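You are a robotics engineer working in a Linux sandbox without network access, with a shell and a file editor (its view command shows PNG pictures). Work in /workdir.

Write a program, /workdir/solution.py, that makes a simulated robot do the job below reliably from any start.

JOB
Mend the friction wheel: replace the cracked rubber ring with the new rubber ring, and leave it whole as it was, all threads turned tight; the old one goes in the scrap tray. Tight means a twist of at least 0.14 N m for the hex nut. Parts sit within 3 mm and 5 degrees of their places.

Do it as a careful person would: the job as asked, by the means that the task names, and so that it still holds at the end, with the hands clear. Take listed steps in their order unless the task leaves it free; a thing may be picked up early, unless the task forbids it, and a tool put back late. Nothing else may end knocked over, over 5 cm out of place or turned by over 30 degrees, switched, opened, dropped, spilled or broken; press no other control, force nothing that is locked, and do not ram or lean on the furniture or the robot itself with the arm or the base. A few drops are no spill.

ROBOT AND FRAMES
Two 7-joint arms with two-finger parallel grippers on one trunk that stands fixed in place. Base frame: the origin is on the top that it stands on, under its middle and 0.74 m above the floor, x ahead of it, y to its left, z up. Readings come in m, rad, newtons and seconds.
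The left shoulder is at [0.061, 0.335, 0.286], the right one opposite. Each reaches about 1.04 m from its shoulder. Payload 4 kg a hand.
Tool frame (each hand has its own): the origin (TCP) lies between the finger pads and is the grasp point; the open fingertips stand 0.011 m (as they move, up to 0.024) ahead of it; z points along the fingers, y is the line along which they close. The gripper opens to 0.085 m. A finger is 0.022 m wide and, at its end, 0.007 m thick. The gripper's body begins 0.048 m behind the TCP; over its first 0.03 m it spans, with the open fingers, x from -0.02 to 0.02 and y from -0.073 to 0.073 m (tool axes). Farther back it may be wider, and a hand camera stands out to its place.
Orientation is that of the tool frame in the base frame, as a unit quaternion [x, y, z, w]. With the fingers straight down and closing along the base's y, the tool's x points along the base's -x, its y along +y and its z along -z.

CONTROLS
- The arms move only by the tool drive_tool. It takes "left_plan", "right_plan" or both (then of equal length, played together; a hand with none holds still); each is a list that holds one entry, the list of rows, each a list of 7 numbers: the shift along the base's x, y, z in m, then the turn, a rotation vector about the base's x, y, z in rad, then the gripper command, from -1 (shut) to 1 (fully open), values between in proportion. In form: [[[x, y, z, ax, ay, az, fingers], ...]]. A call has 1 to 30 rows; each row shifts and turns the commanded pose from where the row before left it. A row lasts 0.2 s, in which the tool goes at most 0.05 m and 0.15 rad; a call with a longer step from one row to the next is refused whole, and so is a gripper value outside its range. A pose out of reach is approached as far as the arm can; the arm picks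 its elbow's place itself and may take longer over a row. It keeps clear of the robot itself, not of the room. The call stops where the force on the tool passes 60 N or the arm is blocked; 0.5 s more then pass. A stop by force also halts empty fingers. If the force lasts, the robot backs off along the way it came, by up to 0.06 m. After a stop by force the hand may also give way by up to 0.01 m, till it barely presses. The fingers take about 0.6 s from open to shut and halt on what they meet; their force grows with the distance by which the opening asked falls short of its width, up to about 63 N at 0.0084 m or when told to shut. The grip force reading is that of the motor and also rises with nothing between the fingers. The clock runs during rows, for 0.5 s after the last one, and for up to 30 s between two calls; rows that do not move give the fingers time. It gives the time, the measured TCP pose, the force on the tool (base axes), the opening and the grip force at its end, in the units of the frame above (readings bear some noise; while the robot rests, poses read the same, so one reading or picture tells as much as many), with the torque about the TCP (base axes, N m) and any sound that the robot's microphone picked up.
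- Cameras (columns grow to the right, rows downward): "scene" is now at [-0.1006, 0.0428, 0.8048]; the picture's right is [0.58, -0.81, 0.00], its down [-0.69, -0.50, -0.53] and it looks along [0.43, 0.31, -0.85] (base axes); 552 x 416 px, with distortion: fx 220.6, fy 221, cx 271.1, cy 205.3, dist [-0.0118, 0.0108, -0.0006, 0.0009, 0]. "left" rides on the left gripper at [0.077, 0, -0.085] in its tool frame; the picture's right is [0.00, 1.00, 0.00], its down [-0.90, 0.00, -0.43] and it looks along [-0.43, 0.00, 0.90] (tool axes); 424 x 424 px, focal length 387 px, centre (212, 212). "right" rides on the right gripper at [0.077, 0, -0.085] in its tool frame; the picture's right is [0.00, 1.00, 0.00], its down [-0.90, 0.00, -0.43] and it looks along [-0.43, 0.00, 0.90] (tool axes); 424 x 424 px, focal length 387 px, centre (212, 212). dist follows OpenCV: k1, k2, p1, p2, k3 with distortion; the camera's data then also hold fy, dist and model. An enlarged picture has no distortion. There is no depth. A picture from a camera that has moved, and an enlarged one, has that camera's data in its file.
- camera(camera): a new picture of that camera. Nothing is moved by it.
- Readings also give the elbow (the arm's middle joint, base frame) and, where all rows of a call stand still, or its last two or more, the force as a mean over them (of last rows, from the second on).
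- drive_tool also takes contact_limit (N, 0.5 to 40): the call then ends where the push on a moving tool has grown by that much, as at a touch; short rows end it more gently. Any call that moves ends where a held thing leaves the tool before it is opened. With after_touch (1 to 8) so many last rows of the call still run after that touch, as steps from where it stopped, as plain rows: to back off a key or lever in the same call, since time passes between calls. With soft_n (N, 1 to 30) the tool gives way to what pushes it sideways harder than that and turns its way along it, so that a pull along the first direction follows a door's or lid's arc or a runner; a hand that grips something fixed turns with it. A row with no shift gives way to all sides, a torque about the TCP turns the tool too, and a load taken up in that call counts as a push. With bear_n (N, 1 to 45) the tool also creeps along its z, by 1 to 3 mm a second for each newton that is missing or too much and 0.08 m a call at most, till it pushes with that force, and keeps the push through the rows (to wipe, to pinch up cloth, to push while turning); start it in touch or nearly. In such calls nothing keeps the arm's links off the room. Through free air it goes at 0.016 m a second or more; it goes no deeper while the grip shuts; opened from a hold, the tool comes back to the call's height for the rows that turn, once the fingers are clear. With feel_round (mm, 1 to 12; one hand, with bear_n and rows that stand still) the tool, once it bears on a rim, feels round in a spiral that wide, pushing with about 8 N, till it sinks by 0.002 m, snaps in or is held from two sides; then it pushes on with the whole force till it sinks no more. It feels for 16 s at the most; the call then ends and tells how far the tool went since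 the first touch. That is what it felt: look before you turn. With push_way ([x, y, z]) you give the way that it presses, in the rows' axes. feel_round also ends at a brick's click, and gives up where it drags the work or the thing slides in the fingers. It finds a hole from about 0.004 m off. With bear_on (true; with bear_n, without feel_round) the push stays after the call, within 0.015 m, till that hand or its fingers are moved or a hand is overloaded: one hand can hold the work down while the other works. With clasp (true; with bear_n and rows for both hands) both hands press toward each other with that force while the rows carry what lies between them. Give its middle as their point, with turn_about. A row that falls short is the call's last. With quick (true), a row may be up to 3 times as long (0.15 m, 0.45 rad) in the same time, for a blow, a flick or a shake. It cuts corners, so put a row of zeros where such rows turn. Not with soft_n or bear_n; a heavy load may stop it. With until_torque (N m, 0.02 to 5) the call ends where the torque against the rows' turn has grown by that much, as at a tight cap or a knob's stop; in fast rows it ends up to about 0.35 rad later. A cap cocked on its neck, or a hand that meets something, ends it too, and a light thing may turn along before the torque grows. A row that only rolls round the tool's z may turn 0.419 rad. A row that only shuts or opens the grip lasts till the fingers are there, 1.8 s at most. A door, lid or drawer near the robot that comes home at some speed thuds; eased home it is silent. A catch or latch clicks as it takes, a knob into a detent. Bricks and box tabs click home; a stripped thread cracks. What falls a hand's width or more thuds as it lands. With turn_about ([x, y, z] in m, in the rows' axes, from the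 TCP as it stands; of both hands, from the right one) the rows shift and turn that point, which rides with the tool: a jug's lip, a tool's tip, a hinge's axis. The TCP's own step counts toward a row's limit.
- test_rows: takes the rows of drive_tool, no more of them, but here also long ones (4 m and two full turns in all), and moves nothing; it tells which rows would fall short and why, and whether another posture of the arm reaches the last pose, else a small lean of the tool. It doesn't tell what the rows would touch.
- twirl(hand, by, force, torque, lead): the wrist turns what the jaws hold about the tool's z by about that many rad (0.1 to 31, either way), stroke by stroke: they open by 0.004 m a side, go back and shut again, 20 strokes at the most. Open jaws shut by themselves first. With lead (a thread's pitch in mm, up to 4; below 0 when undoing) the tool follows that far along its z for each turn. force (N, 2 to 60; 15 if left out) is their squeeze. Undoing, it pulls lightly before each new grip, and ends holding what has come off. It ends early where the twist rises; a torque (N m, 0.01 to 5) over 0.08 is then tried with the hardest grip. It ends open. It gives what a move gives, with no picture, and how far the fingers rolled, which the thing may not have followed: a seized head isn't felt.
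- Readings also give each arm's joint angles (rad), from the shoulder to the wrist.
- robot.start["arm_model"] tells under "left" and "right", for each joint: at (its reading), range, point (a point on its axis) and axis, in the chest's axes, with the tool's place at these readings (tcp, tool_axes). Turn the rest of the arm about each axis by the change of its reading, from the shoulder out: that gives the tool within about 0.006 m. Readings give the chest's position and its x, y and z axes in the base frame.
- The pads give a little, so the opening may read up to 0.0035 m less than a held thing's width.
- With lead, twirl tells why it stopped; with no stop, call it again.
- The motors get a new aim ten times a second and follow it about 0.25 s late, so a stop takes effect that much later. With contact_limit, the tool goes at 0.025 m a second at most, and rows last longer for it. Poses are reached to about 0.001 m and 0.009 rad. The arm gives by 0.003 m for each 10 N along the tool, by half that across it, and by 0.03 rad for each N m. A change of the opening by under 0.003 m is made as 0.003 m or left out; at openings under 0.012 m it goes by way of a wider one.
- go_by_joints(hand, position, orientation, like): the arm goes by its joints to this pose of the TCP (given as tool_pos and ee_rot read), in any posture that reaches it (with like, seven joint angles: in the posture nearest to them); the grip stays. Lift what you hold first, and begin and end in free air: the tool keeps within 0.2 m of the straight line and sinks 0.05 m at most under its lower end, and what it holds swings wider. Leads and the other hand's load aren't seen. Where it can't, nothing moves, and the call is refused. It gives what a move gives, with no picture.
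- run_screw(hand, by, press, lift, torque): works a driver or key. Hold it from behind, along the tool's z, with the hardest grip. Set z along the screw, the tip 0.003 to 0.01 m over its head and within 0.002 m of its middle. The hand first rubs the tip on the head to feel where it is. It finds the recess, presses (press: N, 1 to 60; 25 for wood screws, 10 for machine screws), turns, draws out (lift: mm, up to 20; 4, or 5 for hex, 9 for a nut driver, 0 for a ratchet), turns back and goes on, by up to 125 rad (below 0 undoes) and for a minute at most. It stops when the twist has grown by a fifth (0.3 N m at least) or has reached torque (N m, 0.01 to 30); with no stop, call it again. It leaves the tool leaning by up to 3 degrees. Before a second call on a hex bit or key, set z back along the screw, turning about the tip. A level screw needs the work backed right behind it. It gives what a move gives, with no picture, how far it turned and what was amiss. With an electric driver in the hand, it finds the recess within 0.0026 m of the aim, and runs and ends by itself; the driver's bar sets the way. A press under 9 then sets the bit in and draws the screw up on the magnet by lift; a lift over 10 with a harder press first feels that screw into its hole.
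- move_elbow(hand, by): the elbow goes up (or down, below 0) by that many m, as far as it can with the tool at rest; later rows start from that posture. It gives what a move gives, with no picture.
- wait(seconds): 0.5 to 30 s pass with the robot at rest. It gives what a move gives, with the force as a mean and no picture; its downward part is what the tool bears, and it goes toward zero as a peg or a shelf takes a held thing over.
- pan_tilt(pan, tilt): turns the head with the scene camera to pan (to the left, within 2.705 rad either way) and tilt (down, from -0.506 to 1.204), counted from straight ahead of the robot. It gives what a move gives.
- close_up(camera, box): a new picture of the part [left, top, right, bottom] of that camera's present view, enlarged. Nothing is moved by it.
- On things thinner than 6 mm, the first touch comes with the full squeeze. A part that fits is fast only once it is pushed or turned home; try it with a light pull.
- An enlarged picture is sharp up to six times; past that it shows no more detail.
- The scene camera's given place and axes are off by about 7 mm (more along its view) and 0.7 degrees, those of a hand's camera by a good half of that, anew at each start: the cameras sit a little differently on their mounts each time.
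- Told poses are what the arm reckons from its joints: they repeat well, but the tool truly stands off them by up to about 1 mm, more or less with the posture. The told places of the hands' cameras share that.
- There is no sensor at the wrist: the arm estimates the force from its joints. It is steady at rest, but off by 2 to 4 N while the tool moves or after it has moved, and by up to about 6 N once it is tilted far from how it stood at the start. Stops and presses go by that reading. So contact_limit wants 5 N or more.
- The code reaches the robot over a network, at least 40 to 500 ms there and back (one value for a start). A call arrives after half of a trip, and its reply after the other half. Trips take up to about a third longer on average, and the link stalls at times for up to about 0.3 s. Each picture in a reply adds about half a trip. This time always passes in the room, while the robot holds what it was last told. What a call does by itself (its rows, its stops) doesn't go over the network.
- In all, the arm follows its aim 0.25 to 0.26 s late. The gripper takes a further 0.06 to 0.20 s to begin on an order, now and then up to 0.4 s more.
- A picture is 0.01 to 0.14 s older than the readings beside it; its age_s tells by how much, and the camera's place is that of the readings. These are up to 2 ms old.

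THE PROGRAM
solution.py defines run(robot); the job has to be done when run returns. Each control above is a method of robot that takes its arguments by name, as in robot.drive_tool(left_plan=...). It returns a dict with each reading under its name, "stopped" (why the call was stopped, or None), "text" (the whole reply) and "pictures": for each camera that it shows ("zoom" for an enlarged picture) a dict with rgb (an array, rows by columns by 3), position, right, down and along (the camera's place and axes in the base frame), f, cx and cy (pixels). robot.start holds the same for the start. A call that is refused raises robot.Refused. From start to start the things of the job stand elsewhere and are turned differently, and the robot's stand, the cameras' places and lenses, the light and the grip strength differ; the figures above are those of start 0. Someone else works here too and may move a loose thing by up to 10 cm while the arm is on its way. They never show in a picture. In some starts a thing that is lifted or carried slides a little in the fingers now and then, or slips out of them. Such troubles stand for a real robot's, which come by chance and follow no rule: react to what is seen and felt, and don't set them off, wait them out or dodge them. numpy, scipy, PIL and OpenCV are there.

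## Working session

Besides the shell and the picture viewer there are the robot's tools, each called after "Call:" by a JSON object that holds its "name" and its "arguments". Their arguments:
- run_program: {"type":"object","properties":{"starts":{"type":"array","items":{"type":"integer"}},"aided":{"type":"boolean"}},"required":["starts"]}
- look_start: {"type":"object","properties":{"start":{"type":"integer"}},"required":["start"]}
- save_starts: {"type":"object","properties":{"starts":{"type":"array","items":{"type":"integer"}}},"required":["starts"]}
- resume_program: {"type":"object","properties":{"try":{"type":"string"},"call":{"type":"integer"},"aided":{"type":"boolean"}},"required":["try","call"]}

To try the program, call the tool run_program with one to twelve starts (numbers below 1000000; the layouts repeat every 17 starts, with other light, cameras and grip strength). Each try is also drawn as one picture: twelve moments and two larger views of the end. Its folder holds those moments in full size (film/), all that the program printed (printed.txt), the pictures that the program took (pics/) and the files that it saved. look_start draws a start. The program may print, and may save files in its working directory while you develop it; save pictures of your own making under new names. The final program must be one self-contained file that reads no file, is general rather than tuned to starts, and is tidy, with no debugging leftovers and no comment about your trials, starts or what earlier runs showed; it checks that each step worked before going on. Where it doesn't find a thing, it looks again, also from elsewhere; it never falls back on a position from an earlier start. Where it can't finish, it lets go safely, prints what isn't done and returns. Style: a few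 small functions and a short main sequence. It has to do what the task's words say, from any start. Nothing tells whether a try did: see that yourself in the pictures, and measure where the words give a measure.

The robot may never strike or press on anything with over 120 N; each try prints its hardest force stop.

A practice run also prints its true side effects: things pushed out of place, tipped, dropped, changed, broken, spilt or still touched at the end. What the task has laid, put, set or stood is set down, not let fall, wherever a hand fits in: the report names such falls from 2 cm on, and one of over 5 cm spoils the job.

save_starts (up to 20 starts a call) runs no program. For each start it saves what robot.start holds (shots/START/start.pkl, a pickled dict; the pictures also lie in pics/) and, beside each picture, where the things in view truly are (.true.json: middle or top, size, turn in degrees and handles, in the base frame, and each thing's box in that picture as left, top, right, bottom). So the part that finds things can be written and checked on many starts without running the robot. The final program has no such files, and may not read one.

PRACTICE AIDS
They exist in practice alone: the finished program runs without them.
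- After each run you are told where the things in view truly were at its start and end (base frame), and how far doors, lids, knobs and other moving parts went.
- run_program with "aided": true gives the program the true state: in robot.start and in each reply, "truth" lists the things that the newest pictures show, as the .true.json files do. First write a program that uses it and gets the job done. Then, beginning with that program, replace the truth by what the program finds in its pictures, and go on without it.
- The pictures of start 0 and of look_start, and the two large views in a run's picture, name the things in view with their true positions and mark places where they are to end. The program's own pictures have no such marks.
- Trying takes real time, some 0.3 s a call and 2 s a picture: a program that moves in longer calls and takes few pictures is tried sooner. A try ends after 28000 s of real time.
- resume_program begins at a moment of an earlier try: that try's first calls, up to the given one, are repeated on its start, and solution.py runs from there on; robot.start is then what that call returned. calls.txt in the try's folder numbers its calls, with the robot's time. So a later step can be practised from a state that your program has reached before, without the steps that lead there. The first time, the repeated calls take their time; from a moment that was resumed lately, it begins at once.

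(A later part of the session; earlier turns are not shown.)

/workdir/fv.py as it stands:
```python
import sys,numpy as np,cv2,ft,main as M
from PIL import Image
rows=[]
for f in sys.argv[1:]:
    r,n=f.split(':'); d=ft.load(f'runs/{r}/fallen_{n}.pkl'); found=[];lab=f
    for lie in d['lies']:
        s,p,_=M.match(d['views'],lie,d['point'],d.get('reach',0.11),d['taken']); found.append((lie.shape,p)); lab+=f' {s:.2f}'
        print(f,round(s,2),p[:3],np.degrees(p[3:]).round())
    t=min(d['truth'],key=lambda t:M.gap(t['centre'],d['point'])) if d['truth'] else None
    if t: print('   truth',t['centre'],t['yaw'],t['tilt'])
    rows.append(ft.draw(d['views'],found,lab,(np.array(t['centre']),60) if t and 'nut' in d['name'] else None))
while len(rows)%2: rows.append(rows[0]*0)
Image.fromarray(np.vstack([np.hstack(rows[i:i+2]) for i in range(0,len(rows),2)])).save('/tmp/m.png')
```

Call:
{"name": "run_program", "arguments": {"starts": [337,338,339,340,341,342,343,344,345,346,363,380]}}

```text
start 337: the program ran to its end; ended at 1449 s after 679 calls; force stops 0; side effects: none; picture: runs/056_start337/film.png
truly, at the start (base frame, m): new rubber ring middle [0.275, -0.407, 0.007], turned 164.0 degrees; side plate middle [0.2, -0.22, 0.056], turned 90.0 degrees; cracked rubber ring middle [0.2, -0.22, 0.04], turned 90.0 degrees; scrap top [0.286, 0.085, 0.004], turned 106.0 degrees; scrap tray middle [0.286, 0.085, 0.015], turned 106.0 degrees
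truly, at the end (base frame, m): new rubber ring middle [0.275, -0.407, 0.007], turned 164.0 degrees; side plate middle [0.2, -0.22, 0.056], turned 90.0 degrees; hex nut middle [0.218, -0.203, 0.057], turned -1.0 degrees; hex nut middle [0.261, -0.119, 0.005], turned 32.0 degrees; cracked rubber ring middle [0.2, -0.22, 0.04], turned 90.0 degrees; scrap top [0.286, 0.085, 0.004], turned 106.0 degrees; scrap tray middle [0.286, 0.085, 0.015], turned 106.0 degrees
Trying again: the left arm stopped: stopped in row 19 (left hand): the held thing left the tool; the commanded pose is now the measured one
Trying again: the left arm stopped: stopped in row 8 (left hand): the held thing left the tool; the commanded pose is now the measured one
Trying again: the grip on the third nut failed
Trying again: the grip on the third nut failed
Trying again: the grip on the third nut failed
Trying again: the grip on the third nut failed
Trying again: the grip on the third nut failed
Trying again: the grip on the third nut failed
Trying again: the grip on the third nut failed
Trying again: the grip on the third nut failed
Trying again: the grip on the third nut failed
Trying again: the grip on the third nut failed
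Trying again: the grip on the third nut failed
Trying again: the grip on the third nut failed
Trying again: the grip on the third nut failed
Giving up, as the work on the third nut keeps going wrong. Not done: take the wheel apart, change the ring, put the wheel together, tighten the nuts

start 338: the program ran to its end; ended at 1647 s after 608 calls; force stops 0; side effects: none; picture: runs/056_start338/film.png
truly, at the start (base frame, m): new rubber ring middle [0.316, -0.381, 0.007], turned -159.0 degrees; side plate middle [0.2, -0.27, 0.056], turned 90.0 degrees; cracked rubber ring middle [0.2, -0.27, 0.04], turned 90.0 degrees; scrap top [0.17, 0.054, 0.004], turned 93.0 degrees
truly, at the end (base frame, m): new rubber ring middle [0.2, -0.27, 0.04], turned 122.0 degrees; side plate middle [0.2, -0.27, 0.055], turned 90.0 degrees; hex nut middle [0.165, -0.27, 0.055], turned -42.0 degrees; hex nut middle [0.218, -0.3, 0.055], turned 81.0 degrees; hex nut middle [0.217, -0.24, 0.055], turned 81.0 degrees; cracked rubber ring middle [0.17, 0.052, 0.011], turned 34.0 degrees; scrap top [0.17, 0.054, 0.004], turned 93.0 degrees; scrap tray middle [0.17, 0.054, 0.015], turned 93.0 degrees
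Trying again: the grip on the third nut failed
The wheel is mended.

start 339: the program ran to its end; ended at 1402 s after 575 calls; force stops 0; side effects: none; picture: runs/056_start339/film.png
truly, at the start (base frame, m): new rubber ring middle [0.217, -0.371, 0.007], turned -150.0 degrees; side plate middle [0.2, -0.22, 0.056], turned 90.0 degrees; hex nut middle [0.165, -0.22, 0.055], turned 90.0 degrees; hex nut middle [0.217, -0.19, 0.055], turned 90.0 degrees; cracked rubber ring middle [0.2, -0.22, 0.04], turned 90.0 degrees; scrap top [0.31, 0.041, 0.004], turned 84.0 degrees; scrap tray middle [0.31, 0.041, 0.015], turned 84.0 degrees; socket wrench middle [0.133, 0.011, 0.057], turned 101.0 degrees
truly, at the end (base frame, m): new rubber ring middle [0.2, -0.22, 0.04], turned -164.0 degrees; side plate middle [0.199, -0.22, 0.055], turned 90.0 degrees; hex nut middle [0.165, -0.22, 0.055], turned 81.0 degrees; hex nut middle [0.217, -0.25, 0.055], turned 71.0 degrees; hex nut middle [0.217, -0.19, 0.055], turned 83.0 degrees; cracked rubber ring middle [0.308, 0.039, 0.011], turned -156.0 degrees; scrap top [0.31, 0.041, 0.004], turned 84.0 degrees; scrap tray middle [0.31, 0.041, 0.015], turned 84.0 degrees; socket wrench middle [0.132, 0.01, 0.057], turned 102.0 degrees; wrench stand middle [0.133, 0.011, 0.019], turned 101.0 degrees
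The wheel is mended.

start 340: the program ran to its end; ended at 1722 s after 678 calls; force stops 0; side effects: none; picture: runs/056_start340/film.png
truly, at the start (base frame, m): new rubber ring middle [0.259, 0.083, 0.007], turned 17.0 degrees; side plate middle [0.2, 0.28, 0.056], turned 90.0 degrees; cracked rubber ring middle [0.2, 0.28, 0.04], turned 90.0 degrees; scrap tray middle [0.24, 0.617, 0.015], turned 74.0 degrees; wrench stand middle [0.073, 0.467, 0.019], turned 85.0 degrees
truly, at the end (base frame, m): new rubber ring middle [0.2, 0.28, 0.04], turned 95.0 degrees; side plate middle [0.201, 0.28, 0.055], turned 90.0 degrees; hex nut middle [0.165, 0.28, 0.055], turned 82.0 degrees; hex nut middle [0.218, 0.25, 0.055], turned 84.0 degrees; hex nut middle [0.218, 0.31, 0.055], turned 83.0 degrees; cracked rubber ring middle [0.24, 0.619, 0.011], turned -139.0 degrees; scrap top [0.24, 0.617, 0.004], turned 74.0 degrees; scrap tray middle [0.24, 0.617, 0.015], turned 74.0 degrees; wrench stand middle [0.073, 0.467, 0.019], turned 85.0 degrees
Trying again: the right arm stopped: stopped in row 9 (right hand): the held thing left the tool; the commanded pose is now the measured one
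Giving up, as the third nut is still tight. Not done: tighten the nuts

start 341: the program ran to its end; ended at 1527 s after 580 calls; force stops 0; side effects: none; picture: runs/056_start341/film.png
truly, at the start (base frame, m): new rubber ring middle [0.243, -0.515, 0.007], turned 154.0 degrees; side plate middle [0.2, -0.27, 0.056], turned 90.0 degrees; cracked rubber ring middle [0.2, -0.27, 0.04], turned 90.0 degrees; scrap top [0.255, -0.07, 0.004], turned 65.0 degrees; scrap tray middle [0.255, -0.07, 0.015], turned 65.0 degrees
truly, at the end (base frame, m): new rubber ring middle [0.201, -0.269, 0.04], turned 179.0 degrees; side plate middle [0.2, -0.27, 0.055], turned 89.0 degrees; hex nut middle [0.165, -0.27, 0.055], turned 81.0 degrees; cracked rubber ring middle [0.257, -0.067, 0.011], turned 94.0 degrees; scrap top [0.255, -0.07, 0.004], turned 65.0 degrees; leaflet middle [-0.1, -0.422, 0.133], turned 92.0 degrees
The wheel is mended.

start 342: the program ran to its end; ended at 1772 s after 598 calls; force stops 0; side effects: none; picture: runs/056_start342/film.png
truly, at the start (base frame, m): new rubber ring middle [0.248, -0.514, 0.007], turned 108.0 degrees; side plate middle [0.2, -0.32, 0.056], turned 90.0 degrees; cracked rubber ring middle [0.2, -0.32, 0.04], turned 90.0 degrees; scrap top [0.278, -0.074, 0.004], turned 113.0 degrees; scrap tray middle [0.278, -0.074, 0.015], turned 113.0 degrees
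truly, at the end (base frame, m): new rubber ring middle [0.2, -0.32, 0.04], turned 132.0 degrees; side plate middle [0.2, -0.32, 0.055], turned 90.0 degrees; hex nut middle [0.165, -0.32, 0.055], turned 82.0 degrees; cracked rubber ring middle [0.277, -0.074, 0.011], turned 52.0 degrees; scrap top [0.278, -0.074, 0.004], turned 113.0 degrees
Trying again: the right arm stopped: stopped in row 7 (right hand): the held thing left the tool; the commanded pose is now the measured one
The wheel is mended.

start 343: the program ran to its end; ended at 1469 s after 573 calls; force stops 0; side effects: none; picture: runs/056_start343/film.png
truly, at the start (base frame, m): new rubber ring middle [0.195, -0.504, 0.007], turned -45.0 degrees; side plate middle [0.2, -0.32, 0.056], turned 90.0 degrees; cracked rubber ring middle [0.2, -0.32, 0.04], turned 90.0 degrees; scrap top [0.282, -0.014, 0.004], turned 118.0 degrees; scrap tray middle [0.282, -0.014, 0.015], turned 118.0 degrees
truly, at the end (base frame, m): new rubber ring middle [0.2, -0.32, 0.04], turned 11.0 degrees; side plate middle [0.199, -0.32, 0.055], turned 90.0 degrees; hex nut middle [0.165, -0.32, 0.055], turned 82.0 degrees; cracked rubber ring middle [0.285, -0.014, 0.011], turned 38.0 degrees; scrap top [0.282, -0.014, 0.004], turned 118.0 degrees; leaflet middle [-0.111, -0.439, 0.133], turned 94.0 degrees; scrap tray middle [0.282, -0.014, 0.015], turned 118.0 degrees
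The wheel is mended.

start 344: the program ran to its end; ended at 1493 s after 613 calls; force stops 0; side effects: none; picture: runs/056_start344/film.png
truly, at the start (base frame, m): new rubber ring middle [0.19, -0.375, 0.007], turned -178.0 degrees; side plate middle [0.2, -0.22, 0.056], turned 90.0 degrees; cracked rubber ring middle [0.2, -0.22, 0.04], turned 90.0 degrees; scrap top [0.302, -0.017, 0.004], turned 93.0 degrees; scrap tray middle [0.302, -0.017, 0.015], turned 93.0 degrees
truly, at the end (base frame, m): new rubber ring middle [0.201, -0.22, 0.04], turned 168.0 degrees; side plate middle [0.199, -0.22, 0.055], turned 90.0 degrees; hex nut middle [0.165, -0.22, 0.055], turned 81.0 degrees; cracked rubber ring middle [0.3, -0.017, 0.011], turned -167.0 degrees; scrap top [0.302, -0.017, 0.004], turned 93.0 degrees; scrap tray middle [0.302, -0.017, 0.015], turned 93.0 degrees
Trying again: the grip on the third nut failed
The wheel is mended.

start 345: the program ran to its end; ended at 1512 s after 578 calls; force stops 0; side effects: none; picture: runs/056_start345/film.png
truly, at the start (base frame, m): new rubber ring middle [0.291, -0.594, 0.007], turned 103.0 degrees; side plate middle [0.2, -0.32, 0.056], turned 90.0 degrees; cracked rubber ring middle [0.2, -0.32, 0.04], turned 90.0 degrees; scrap top [0.255, -0.004, 0.004], turned 101.0 degrees; scrap tray middle [0.255, -0.004, 0.015], turned 101.0 degrees
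truly, at the end (base frame, m): new rubber ring middle [0.2, -0.319, 0.04], turned -120.0 degrees; side plate middle [0.201, -0.32, 0.055], turned 90.0 degrees; hex nut middle [0.165, -0.32, 0.055], turned 82.0 degrees; cracked rubber ring middle [0.255, -0.002, 0.011], turned 132.0 degrees; scrap top [0.255, -0.004, 0.004], turned 101.0 degrees; scrap tray middle [0.255, -0.004, 0.015], turned 101.0 degrees; leaflet middle [-0.133, -0.432, 0.133], turned 90.0 degrees
The wheel is mended.

start 346: the program ran to its end; ended at 1368 s after 571 calls; force stops 0; side effects: none; picture: runs/056_start346/film.png
truly, at the start (base frame, m): new rubber ring middle [0.315, 0.055, 0.007], turned 58.0 degrees; side plate middle [0.15, 0.13, 0.056], turned 90.0 degrees; cracked rubber ring middle [0.15, 0.13, 0.04], turned 90.0 degrees; scrap top [0.234, 0.346, 0.004], turned 86.0 degrees; scrap tray middle [0.234, 0.346, 0.015], turned 86.0 degrees
truly, at the end (base frame, m): new rubber ring middle [0.15, 0.129, 0.04], turned 156.0 degrees; side plate middle [0.15, 0.13, 0.055], turned 90.0 degrees; hex nut middle [0.115, 0.13, 0.055], turned 66.0 degrees; hex nut middle [0.168, 0.16, 0.055], turned 80.0 degrees; cracked rubber ring middle [0.236, 0.347, 0.011], turned 56.0 degrees; scrap top [0.234, 0.346, 0.004], turned 86.0 degrees; scrap tray middle [0.234, 0.346, 0.015], turned 86.0 degrees
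The wheel is mended.

start 363: the program ran to its end; ended at 1340 s after 574 calls; force stops 0; side effects: none; picture: runs/056_start363/film.png
truly, at the start (base frame, m): new rubber ring middle [0.315, 0.055, 0.007], turned 58.0 degrees; side plate middle [0.15, 0.13, 0.056], turned 90.0 degrees; cracked rubber ring middle [0.15, 0.13, 0.04], turned 90.0 degrees; scrap top [0.234, 0.346, 0.004], turned 86.0 degrees; scrap tray middle [0.234, 0.346, 0.015], turned 86.0 degrees
truly, at the end (base frame, m): new rubber ring middle [0.151, 0.13, 0.04], turned 163.0 degrees; side plate middle [0.151, 0.13, 0.055], turned 90.0 degrees; cracked rubber ring middle [0.234, 0.345, 0.011], turned 57.0 degrees; scrap top [0.234, 0.346, 0.004], turned 86.0 degrees; scrap tray middle [0.234, 0.346, 0.015], turned 86.0 degrees
The wheel is mended.

start 380: the program ran to its end; ended at 1366 s after 567 calls; force stops 0; side effects: none; picture: runs/056_start380/film.png
truly, at the start (base frame, m): new rubber ring middle [0.315, 0.055, 0.007], turned 58.0 degrees; side plate middle [0.15, 0.13, 0.056], turned 90.0 degrees; cracked rubber ring middle [0.15, 0.13, 0.04], turned 90.0 degrees; scrap top [0.234, 0.346, 0.004], turned 86.0 degrees; scrap tray middle [0.234, 0.346, 0.015], turned 86.0 degrees
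truly, at the end (base frame, m): new rubber ring middle [0.15, 0.13, 0.04], turned 160.0 degrees; side plate middle [0.15, 0.13, 0.055], turned 90.0 degrees; hex nut middle [0.115, 0.13, 0.055], turned 78.0 degrees; hex nut middle [0.168, 0.16, 0.055], turned 139.0 degrees; cracked rubber ring middle [0.235, 0.345, 0.011], turned 57.0 degrees; scrap top [0.234, 0.346, 0.004], turned 86.0 degrees; scrap tray middle [0.234, 0.346, 0.015], turned 86.0 degrees
The wheel is mended.
```

```bash
cd /workdir; awk '/>> tighten/{f=1} f' runs/056_start340/log.txt | grep -vE "test:" | cut -c1-170 | tail -75
```

```text
   #588 drive r t=1549 tip [0.1656 0.2794 0.0506] y-30 l12 w0.0240 g0 F [-2  2  0] q [ 1.1  0.9 -0.4 -1.9]  
   #589 drive r t=1552 tip [0.1663 0.2799 0.0497] y-0 l12 w0.0135 g38 F [ 3 -6  3] q [ 1.   1.1 -0.7 -1.6] quick=True 
   #590 drive r t=1554 tip [0.1636 0.2807 0.0495] y-30 l12 w0.0149 g39 F [ 0 -4  1] q [ 1.   1.  -0.6 -2.1]  
   #591 drive r t=1555 tip [0.1636 0.2808 0.0494] y-30 l12 w0.0235 g0 F [0 2 0] q [ 1.   1.  -0.6 -2.1]  
   #592 drive r t=1559 tip [0.1656 0.2848 0.0565] y-30 l12 w0.0000 g52 F [1 0 2] q [ 1.1  0.9 -0.3 -1.9] quick=True stopped in row 9 (right hand): the held thing left the
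PRINT Trying again: the right arm stopped: stopped in row 9 (right hand): the held thing left the tool; the commanded pose is now the measured one
>> recover  third nut t=1559
   #593 drive r t=1562 tip [0.1653 0.2848 0.1102] y-30 l12 w0.0081 g0 F [0 1 0] q [ 1.2  0.9 -0.3 -1.9]  
<< recover  third nut -> None
>> search  third nut t=1562
   #595 drive r t=1564 tip [0.1973 0.2919 0.1489] y21 l15 w0.0081 g0 F [-1  1  0] q [ 1.2  1.1 -0.4 -1. ]  
   #596 camera right
>> park  right t=1564
   #613 drive r t=1577 tip [ 0.3513 -0.3353  0.1699] y-0 l-0 w0.0853 g0 F [-1  1  0] q [-0.2  0.1 -0.2 -0. ]  
<< park  right -> None
   #615 drive l t=1582 tip [0.186  0.2277 0.1414] y-68 l25 w0.0853 g0 F [1 0 1] q [ 0.4  0.3 -0.6 -0. ]  
   #616 camera left
   #618 drive l t=1586 tip [0.2205 0.2917 0.1415] y12 l25 w0.0853 g0 F [1 1 0] q [-0.1  0.3 -0.1 -0.2]  
   #619 camera left
>> park  left t=1586
   #620 drive l t=1592 tip [0.1884 0.6718 0.1696] y-0 l0 w0.0853 g0 F [1 1 2] q [-1.   0.3  0.2  1.3]  
<< park  left -> None
   #622 drive r t=1599 tip [0.2109 0.3586 0.092 ] y38 l0 w0.0853 g0 F [-2  0  1] q [ 1.3  1.2 -0.4 -0.8]  
   #623 camera right
   #625 drive r t=1603 tip [0.2107 0.3586 0.0923] y118 l0 w0.0853 g0 F [0 1 0] q [ 1.3  1.2 -0.5  0.6]  
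   #626 camera right
FALLEN 1 third nut lie0 close 0.32 [0.2236 0.361  0.0638] [-24.   0.] 0s []
FALLEN 2 third nut lie1 close 0.53 [0.2162 0.373  0.0846] [-1.  0.] 0s []
FALLEN 3 third nut lie0 far 0.65 [0.1637 0.2805 0.051 ] [24.  0.] 9s []
FALLEN 4 third nut lie1 far 0.58 [0.1607 0.2823 0.0505] [-15.   0.] 16s []
   #628 drive r t=1631 tip [0.1747 0.2896 0.1049] y40 l15 w0.0853 g0 F [-1  1  1] q [ 1.2  1.2 -0.5 -0.7]  
   #629 camera right
>> park  right t=1631
   #648 drive r t=1644 tip [ 0.3511 -0.335   0.1699] y0 l0 w0.0853 g0 F [-1  2  1] q [-0.2  0.1 -0.2 -0. ]  
<< park  right -> None
   #650 drive l t=1649 tip [0.1727 0.2588 0.1012] y-68 l25 w0.0853 g0 F [1 1 1] q [ 0.4  0.4 -0.6 -0.1]  
   #651 camera left
   #653 drive l t=1653 tip [0.1866 0.2856 0.1009] y12 l25 w0.0853 g0 F [1 2 1] q [-0.1  0.3 -0.2 -0.2]  
   #654 camera left
FALLEN 5 third nut lie0 close 0.67 [0.1638 0.2805 0.0507] [18.  0.] 0s []
FALLEN 6 third nut lie1 close 0.53 [0.1613 0.2823 0.0502] [-4.  0.] 0s []
<< search  third nut -> None
>> park  left t=1653
   #655 drive l t=1658 tip [0.1883 0.6716 0.1705] y0 l0 w0.0853 g0 F [1 1 1] q [-1.   0.3  0.2  1.3]  
<< park  left -> None
<< choose_grip  right third nut  ([0.165  0.28   0.0575] [3.1418 6.2833] -1.0472 (0 0)) -> (0.5236 0.2094 [0.165  0.28   0.0575] y30 l12)
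   #658 drive r t=1667 tip [0.1651 0.2797 0.1022] y30 l12 w0.0235 g0 F [-1  0  0] q [ 1.2  1.1 -0.5 -1. ]  
>> tighten third nut right [0.165  0.28   0.0575] y30 l12 t=1667
>> spin third nut right [0.165  0.28   0.0575] y30 l12 2 t=1667
   #659 drive r t=1669 tip [0.1646 0.2797 0.0789] y30 l12 w0.0000 g52 F [-1  0  0] q [ 1.2  1.1 -0.5 -1. ]  
   #660 drive r t=1671 tip [0.1664 0.2805 0.0558] y30 l12 w0.0000 g56 F [-1  1  2] q [ 1.1  1.1 -0.5 -1. ] contact_limit=7 stopped in row 8 (right hand): the force on the
   #661 drive r t=1672 tip [0.1663 0.2808 0.0593] y30 l12 w0.0000 g53 F [0 0 1] q [ 1.2  1.1 -0.5 -1. ]  
   #662 drive r t=1674 tip [0.1654 0.2804 0.0559] y30 l12 w0.0000 g56 F [-1  0  2] q [ 1.1  1.1 -0.5 -1. ] contact_limit=7 stopped in row 5 (right hand): the force on the
   #663 drive r t=1675 tip [0.1654 0.2803 0.0596] y30 l12 w0.0000 g53 F [0 1 0] q [ 1.1  1.1 -0.5 -1. ]  
   #664 drive r t=1677 tip [0.1646 0.2802 0.0741] y30 l12 w0.0240 g0 F [-1  1  0] q [ 1.1  1.1 -0.5 -1. ]  
   #665 drive r t=1679 tip [0.1652 0.2795 0.0498] y30 l12 w0.0240 g0 F [-1  1  2] q [ 1.2  1.1 -0.5 -1. ] contact_limit=7 
<< feel_top third nut right [0.165 0.28  0.05 ] y30 l12 -> 0.0059
   #666 drive r t=1680 tip [0.1652 0.2798 0.0503] y30 l12 w0.0240 g0 F [-1  1  2] q [ 1.2  1.1 -0.5 -1. ]  
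   #667 drive r t=1689 tip [0.1639 0.2792 0.0509] y30 l12 w0.0149 g40 F [-1 -2  4] q [ 1.1  1.1 -0.5 -1. ] quick=True 
   #668 drive r t=1691 tip [0.1638 0.2792 0.0508] y30 l12 w0.0235 g0 F [0 0 1] q [ 1.1  1.1 -0.5 -1. ]  
   #669 drive r t=1700 tip [0.1655 0.2802 0.0502] y30 l12 w0.0149 g40 F [-3 -3  1] q [ 1.2  1.1 -0.5 -1. ] quick=True 
   #670 drive r t=1702 tip [0.1663 0.2815 0.074 ] y30 l12 w0.0000 g48 F [0 2 1] q [ 1.2  1.1 -0.5 -1. ]  
   #671 drive r t=1704 tip [0.1656 0.2796 0.0559] y30 l12 w0.0000 g56 F [ 0 -1  1] q [ 1.2  1.1 -0.5 -1. ] contact_limit=7 stopped in row 8 (right hand): the force on the
   #672 drive r t=1705 tip [0.1653 0.2796 0.0593] y30 l12 w0.0000 g48 F [0 1 1] q [ 1.2  1.1 -0.5 -1. ]  
   #673 drive r t=1707 tip [0.1649 0.2802 0.0561] y30 l12 w0.0000 g56 F [-1  1  1] q [ 1.2  1.1 -0.5 -1. ] contact_limit=7 stopped in row 5 (right hand): the force on the
   #674 drive r t=1708 tip [0.1648 0.2807 0.0593] y30 l12 w0.0000 g48 F [-2  0  0] q [ 1.2  1.1 -0.5 -1. ]  
   #675 drive r t=1710 tip [0.1647 0.28   0.0738] y30 l12 w0.0240 g0 F [-1  2  0] q [ 1.2  1.1 -0.5 -1. ]  
   #676 drive r t=1712 tip [0.165  0.2806 0.0501] y30 l12 w0.0240 g0 F [-1  2  1] q [ 1.2  1.1 -0.5 -0.9] contact_limit=7 
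<< feel_top third nut right [0.165 0.28  0.05 ] y30 l12 -> 0.0061
PRINT Giving up, as the third nut is still tight. Not done: tighten the nuts
   #677 drive r t=1714 tip [0.1645 0.2808 0.1042] y30 l12 w0.0321 g0 F [0 0 0] q [ 1.2  1.1 -0.5 -0.9]  
>> park  right t=1714
   #678 drive r t=1722 tip [ 0.3508 -0.3359  0.17  ] y0 l0 w0.0853 g0 F [0 2 0] q [-0.2  0.1 -0.2 -0. ]  
<< park  right -> None
END t=1722 calls 678 tests 104
```

```bash
cd /workdir && awk '/PRINT Trying/{f=1} f' runs/056_start337/log.txt | grep -E "PRINT|FALLEN.*close|>> take|<< put|sight" | cut -c1-170 | head -70
```

```text
PRINT Trying again: the left arm stopped: stopped in row 19 (left hand): the held thing left the tool; the commanded pose is now the measured one
FALLEN 1 first nut lie0 close 0.81 [ 0.2583 -0.121   0.0002] [-30.   0.] 0s []
FALLEN 2 first nut lie1 close 0.67 [ 0.2583 -0.1225  0.0037] [-91.   0.] 0s []
>> take  left first nut 0.5236 0.0000 [ 0.2583 -0.121   0.0002] y-120 l0 t=474
<< put  left  -> -0.0014
<< sight  first nut  -> True [ 0.2585 -0.1195  0.     -2.6098  0.    ]
>> take  left first nut 0.5236 0.0000 [ 0.2585 -0.1195  0.    ] y-120 l0 t=499
<< sight  first nut  -> True [ 0.2585 -0.1197  0.     -2.699   0.    ]
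<< put  left  -> 0.0000
<< sight  first nut  -> True [ 0.2599 -0.1186  0.     -2.5946  0.    ]
>> take  left second nut 0.5236 0.0000 [ 0.2167 -0.1903  0.0575] y-90 l0 t=520
<< put  left  -> -0.0021
<< sight  second nut  -> True [ 0.3186 -0.1808  0.     -2.606   0.    ]
>> take  left third nut 0.5236 0.0000 [ 0.164  -0.2203  0.0575] y30 l0 t=703
PRINT Trying again: the left arm stopped: stopped in row 8 (left hand): the held thing left the tool; the commanded pose is now the measured one
FALLEN 3 third nut lie0 close 0.28 [ 0.2403 -0.1739  0.0415] [-10.   0.] 0s []
FALLEN 4 third nut lie1 close 0.51 [ 0.2385 -0.1761  0.0446] [-41.   0.] 0s []
FALLEN 7 third nut lie0 close 0.30 [ 0.2196 -0.1994  0.0521] [8. 0.] 0s []
FALLEN 8 third nut lie1 close 0.82 [ 0.2185 -0.2014  0.0573] [-0.  0.] 0s []
>> take  left third nut 0.0000 -0.6109 [ 0.2185 -0.2014  0.0573] y-0 l20 t=930
PRINT Trying again: the grip on the third nut failed
FALLEN 9 third nut lie0 close 0.31 [ 0.2229 -0.183   0.0079] [-4.  0.] 0s []
FALLEN 10 third nut lie1 close 0.50 [ 0.2275 -0.1797  0.0042] [-85.   0.] 0s []
FALLEN 13 third nut lie0 close 0.27 [ 0.2184 -0.202   0.0522] [6. 0.] 0s []
FALLEN 14 third nut lie1 close 0.83 [ 0.217 -0.203  0.057] [-0.  0.] 0s []
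>> take  left third nut 0.0000 -0.6109 [ 0.217 -0.203  0.057] y-0 l20 t=986
PRINT Trying again: the grip on the third nut failed
FALLEN 15 third nut lie0 close 0.31 [ 0.2234 -0.1833  0.0085] [1. 0.] 0s []
FALLEN 16 third nut lie1 close 0.81 [ 0.2171 -0.2027  0.0572] [-1.  0.] 0s []
>> take  left third nut 0.0000 -0.6109 [ 0.2171 -0.2027  0.0572] y-1 l20 t=1015
PRINT Trying again: the grip on the third nut failed
FALLEN 17 third nut lie0 close 0.31 [ 0.2227 -0.1828  0.0076] [-2.  0.] 0s []
FALLEN 18 third nut lie1 close 0.56 [ 0.2172 -0.2013  0.0545] [-0.  0.] 0s []
FALLEN 21 third nut lie0 close 0.29 [ 0.2181 -0.2016  0.054 ] [17.  0.] 0s []
FALLEN 22 third nut lie1 close 0.83 [ 0.2169 -0.2032  0.0576] [0. 0.] 0s []
>> take  left third nut 0.0000 -0.6109 [ 0.2169 -0.2032  0.0576] y0 l20 t=1075
PRINT Trying again: the grip on the third nut failed
FALLEN 23 third nut lie0 close 0.35 [ 0.2228 -0.1791 -0.0002] [-22.   0.] 0s []
FALLEN 24 third nut lie1 close 0.81 [ 0.2168 -0.2023  0.0568] [-0.  0.] 0s []
>> take  left third nut 0.0000 -0.6109 [ 0.2168 -0.2023  0.0568] y-0 l20 t=1104
PRINT Trying again: the grip on the third nut failed
FALLEN 25 third nut lie0 close 0.31 [ 0.2233 -0.1833  0.0084] [-4.  0.] 0s []
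FALLEN 26 third nut lie1 close 0.59 [ 0.2169 -0.2025  0.0569] [3. 0.] 0s []
FALLEN 29 third nut lie0 close 0.30 [ 0.2175 -0.2     0.0506] [-40.   0.] 0s []
FALLEN 30 third nut lie1 close 0.82 [ 0.2171 -0.2029  0.0573] [0. 0.] 0s []
>> take  left third nut 0.0000 -0.6109 [ 0.2171 -0.2029  0.0573] y0 l20 t=1164
PRINT Trying again: the grip on the third nut failed
FALLEN 31 third nut lie0 close 0.31 [ 0.2232 -0.1825  0.0078] [-4.  0.] 0s []
FALLEN 32 third nut lie1 close 0.82 [ 0.217  -0.2024  0.0571] [0. 0.] 0s []
>> take  left third nut 0.0000 -0.6109 [ 0.217  -0.2024  0.0571] y0 l20 t=1193
PRINT Trying again: the grip on the third nut failed
FALLEN 33 third nut lie0 close 0.31 [ 0.223  -0.183   0.0085] [-4.  0.] 0s []
FALLEN 34 third nut lie1 close 0.44 [ 0.2158 -0.2055  0.0639] [1. 0.] 0s []
FALLEN 37 third nut lie0 close 0.27 [ 0.2171 -0.201   0.0548] [-27.   0.] 0s []
FALLEN 38 third nut lie1 close 0.82 [ 0.2169 -0.2028  0.0577] [-0.  0.] 0s []
>> take  left third nut 0.0000 -0.6109 [ 0.2169 -0.2028  0.0577] y-0 l20 t=1253
PRINT Trying again: the grip on the third nut failed
FALLEN 39 third nut lie0 close 0.31 [ 0.2231 -0.1829  0.0083] [-4.  0.] 0s []
FALLEN 40 third nut lie1 close 0.81 [ 0.217  -0.2026  0.0573] [0. 0.] 0s []
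>> take  left third nut 0.0000 -0.6109 [ 0.217  -0.2026  0.0573] y0 l20 t=1282
PRINT Trying again: the grip on the third nut failed
FALLEN 41 third nut lie0 close 0.32 [ 0.223  -0.1822  0.0079] [-4.  0.] 0s []
FALLEN 42 third nut lie1 close 0.81 [ 0.2171 -0.2022  0.0572] [1. 0.] 0s []
>> take  left third nut 0.0000 -0.6109 [ 0.2171 -0.2022  0.0572] y1 l20 t=1311
PRINT Trying again: the grip on the third nut failed
FALLEN 43 third nut lie0 close 0.35 [ 0.223  -0.1822  0.0064] [-36.   0.] 0s []
FALLEN 44 third nut lie1 close 0.51 [ 0.2171 -0.2026  0.0573] [2. 0.] 0s []
FALLEN 47 third nut lie0 close 0.27 [ 0.218  -0.2015  0.0528] [3. 0.] 0s []
FALLEN 48 third nut lie1 close 0.83 [ 0.2169 -0.2028  0.0573] [-0.  0.] 0s []
>> take  left third nut 0.0000 -0.6109 [ 0.2169 -0.2028  0.0573] y-0 l20 t=1372
```

```bash
cd /workdir && python3 fv.py 056_start337:7 056_start337:13 2>&1 | tail -4; awk '/>> take  left third nut 0.0000/{n++} n>=1&&n<=3' runs/056_start337/log.txt | grep -A7 ">> take" | cut -c1-170;  grep -B6 "stopped in row 8" runs/056_start337/log.txt | grep -B6 "held thing" | cut -c1-170 | head -8; grep -B4 "PRINT.*row 19" runs/056_start337/log.txt | cut -c1-170
```

```text
056_start337:7 -0.34 [ 0.2196 -0.1994  0.0521] [8. 0.]
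056_start337:7 0.18 [ 0.2185 -0.2014  0.0573] [-0.  0.]
056_start337:13 -0.37 [ 0.2184 -0.202   0.0522] [6. 0.]
056_start337:13 0.19 [ 0.217 -0.203  0.057] [-0.  0.]
>> take  left third nut 0.0000 -0.6109 [ 0.2185 -0.2014  0.0573] y-0 l20 t=930
   #400 drive l t=933 tip [ 0.2266 -0.2011  0.0956] y-0 l20 w0.0245 g0 F [ 1  0 -2] q [ 1.2  0.9  0.3 -0.8]  
   #401 drive l t=936 tip [ 0.2191 -0.2015  0.056 ] y-1 l20 w0.0245 g1 F [1 2 0] q [ 1.2  0.9  0.3 -0.8] contact_limit=7 stopped in row 13 (left hand): the force on the t
   #402 drive l t=938 tip [ 0.2198 -0.2027  0.0616] y-1 l20 w0.0040 g2 F [1 1 2] q [ 1.2  0.9  0.3 -0.8]  
PRINT Trying again: the grip on the third nut failed
>> recover  third nut t=938
   #403 drive l t=940 tip [ 0.2267 -0.2016  0.107 ] y-0 l20 w0.0121 g0 F [ 0  2 -3] q [ 1.2  0.9  0.3 -0.8]  
<< recover  third nut -> None
--
>> take  left third nut 0.0000 -0.6109 [ 0.217 -0.203  0.057] y-0 l20 t=986
   #424 drive l t=990 tip [ 0.209  -0.2029  0.0951] y-0 l20 w0.0239 g0 F [ 1  1 -1] q [ 1.3  0.9  0.3 -0.8]  
   #425 drive l t=993 tip [ 0.217  -0.2035  0.0668] y-0 l20 w0.0239 g0 F [1 1 0] q [ 1.3  0.9  0.3 -0.8] contact_limit=7 stopped in row 11 (left hand): the force on the t
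   #426 drive l t=994 tip [ 0.2168 -0.2036  0.0701] y-0 l20 w0.0239 g0 F [ 0  2 -2] q [ 1.3  0.9  0.3 -0.8]  
   #427 drive l t=996 tip [ 0.218  -0.2025  0.0663] y-0 l20 w0.0239 g0 F [1 2 0] q [ 1.3  0.9  0.3 -0.8] contact_limit=7 stopped in row 5 (left hand): the force on the to
   #428 drive l t=996 tip [ 0.2168 -0.2021  0.0699] y-0 l20 w0.0239 g0 F [ 2  0 -1] q [ 1.3  0.9  0.3 -0.8]  
PRINT Trying again: the grip on the third nut failed
>> recover  third nut t=996
--
>> take  left third nut 0.0000 -0.6109 [ 0.2171 -0.2027  0.0572] y-1 l20 t=1015
   #444 drive l t=1019 tip [ 0.2248 -0.2024  0.096 ] y-1 l20 w0.0239 g0 F [ 0  0 -1] q [ 1.2  0.9  0.3 -0.8]  
   #445 drive l t=1022 tip [ 0.217  -0.2041  0.0609] y-1 l20 w0.0239 g0 F [0 1 1] q [ 1.2  0.9  0.3 -0.8] contact_limit=7 stopped in row 12 (left hand): the force on the 
   #446 drive l t=1023 tip [ 0.2174 -0.2034  0.0636] y-1 l20 w0.0239 g0 F [ 2  1 -1] q [ 1.2  0.9  0.3 -0.8]  
   #447 drive l t=1025 tip [ 0.2168 -0.2033  0.0612] y-1 l20 w0.0239 g0 F [2 0 0] q [ 1.2  0.9  0.3 -0.8] contact_limit=7 stopped in row 5 (left hand): the force on the t
   #448 drive l t=1026 tip [ 0.217  -0.2022  0.0643] y-1 l20 w0.0239 g0 F [1 1 0] q [ 1.2  0.9  0.3 -0.8]  
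   #449 drive l t=1027 tip [ 0.2171 -0.2024  0.0663] y-1 l20 w0.0065 g0 F [ 2  1 -2] q [ 1.2  0.9  0.3 -0.8]  
PRINT Trying again: the grip on the third nut failed
   #375 drive l t=878 tip [ 0.165  -0.2198  0.0633] y30 l-0 w0.0127 g22 F [-1  2 -1] q [ 1.7  0.9  0.6 -1.5] contact_limit=7 
<< detach third nut left [ 0.1651 -0.22    0.0575] y30 l0 -> None
   #376 drive l t=880 tip [ 0.1649 -0.22    0.0936] y30 l-0 w0.0127 g22 F [ 0  1 -2] q [ 1.7  0.8  0.6 -1.6] contact_limit=20 
<< take  left third nut 0.5236 0.0000 [ 0.164  -0.2203  0.0575] y30 l0 -> True
>> set_aside  left  t=880
<< spots third nut ['left'] 6 [ 0.3  -0.14  0.  ]
   #378 drive l t=882 tip [ 0.2053 -0.2243  0.0914] y-12 l0 w0.0084 g0 F [ 0  0 -2] q [ 1.5  0.8  0.4 -0.9]  stopped in row 8 (left hand): the held thing left the tool; t
PRINT Trying again: the left arm stopped: stopped in row 8 (left hand): the held thing left the tool; the commanded pose is now the measured one
>> set_aside  left  t=450
<< spots first nut ['left'] 6 [ 0.26 -0.12  0.  ]
   #193 drive l t=454 tip [ 0.2596 -0.1197  0.0917] y-120 l0 w0.0127 g22 F [ 0  1 -2] q [ 0.9  0.7 -0.5  0.6]  
   #194 drive l t=458 tip [ 0.2597 -0.1199  0.0119] y-120 l-0 w0.0084 g0 F [-1  1 -1] q [ 0.9  0.8 -0.4  0.6] contact_limit=7 stopped in row 19 (left hand): the held thin
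PRINT Trying again: the left arm stopped: stopped in row 19 (left hand): the held thing left the tool; the commanded pose is now the measured one
```

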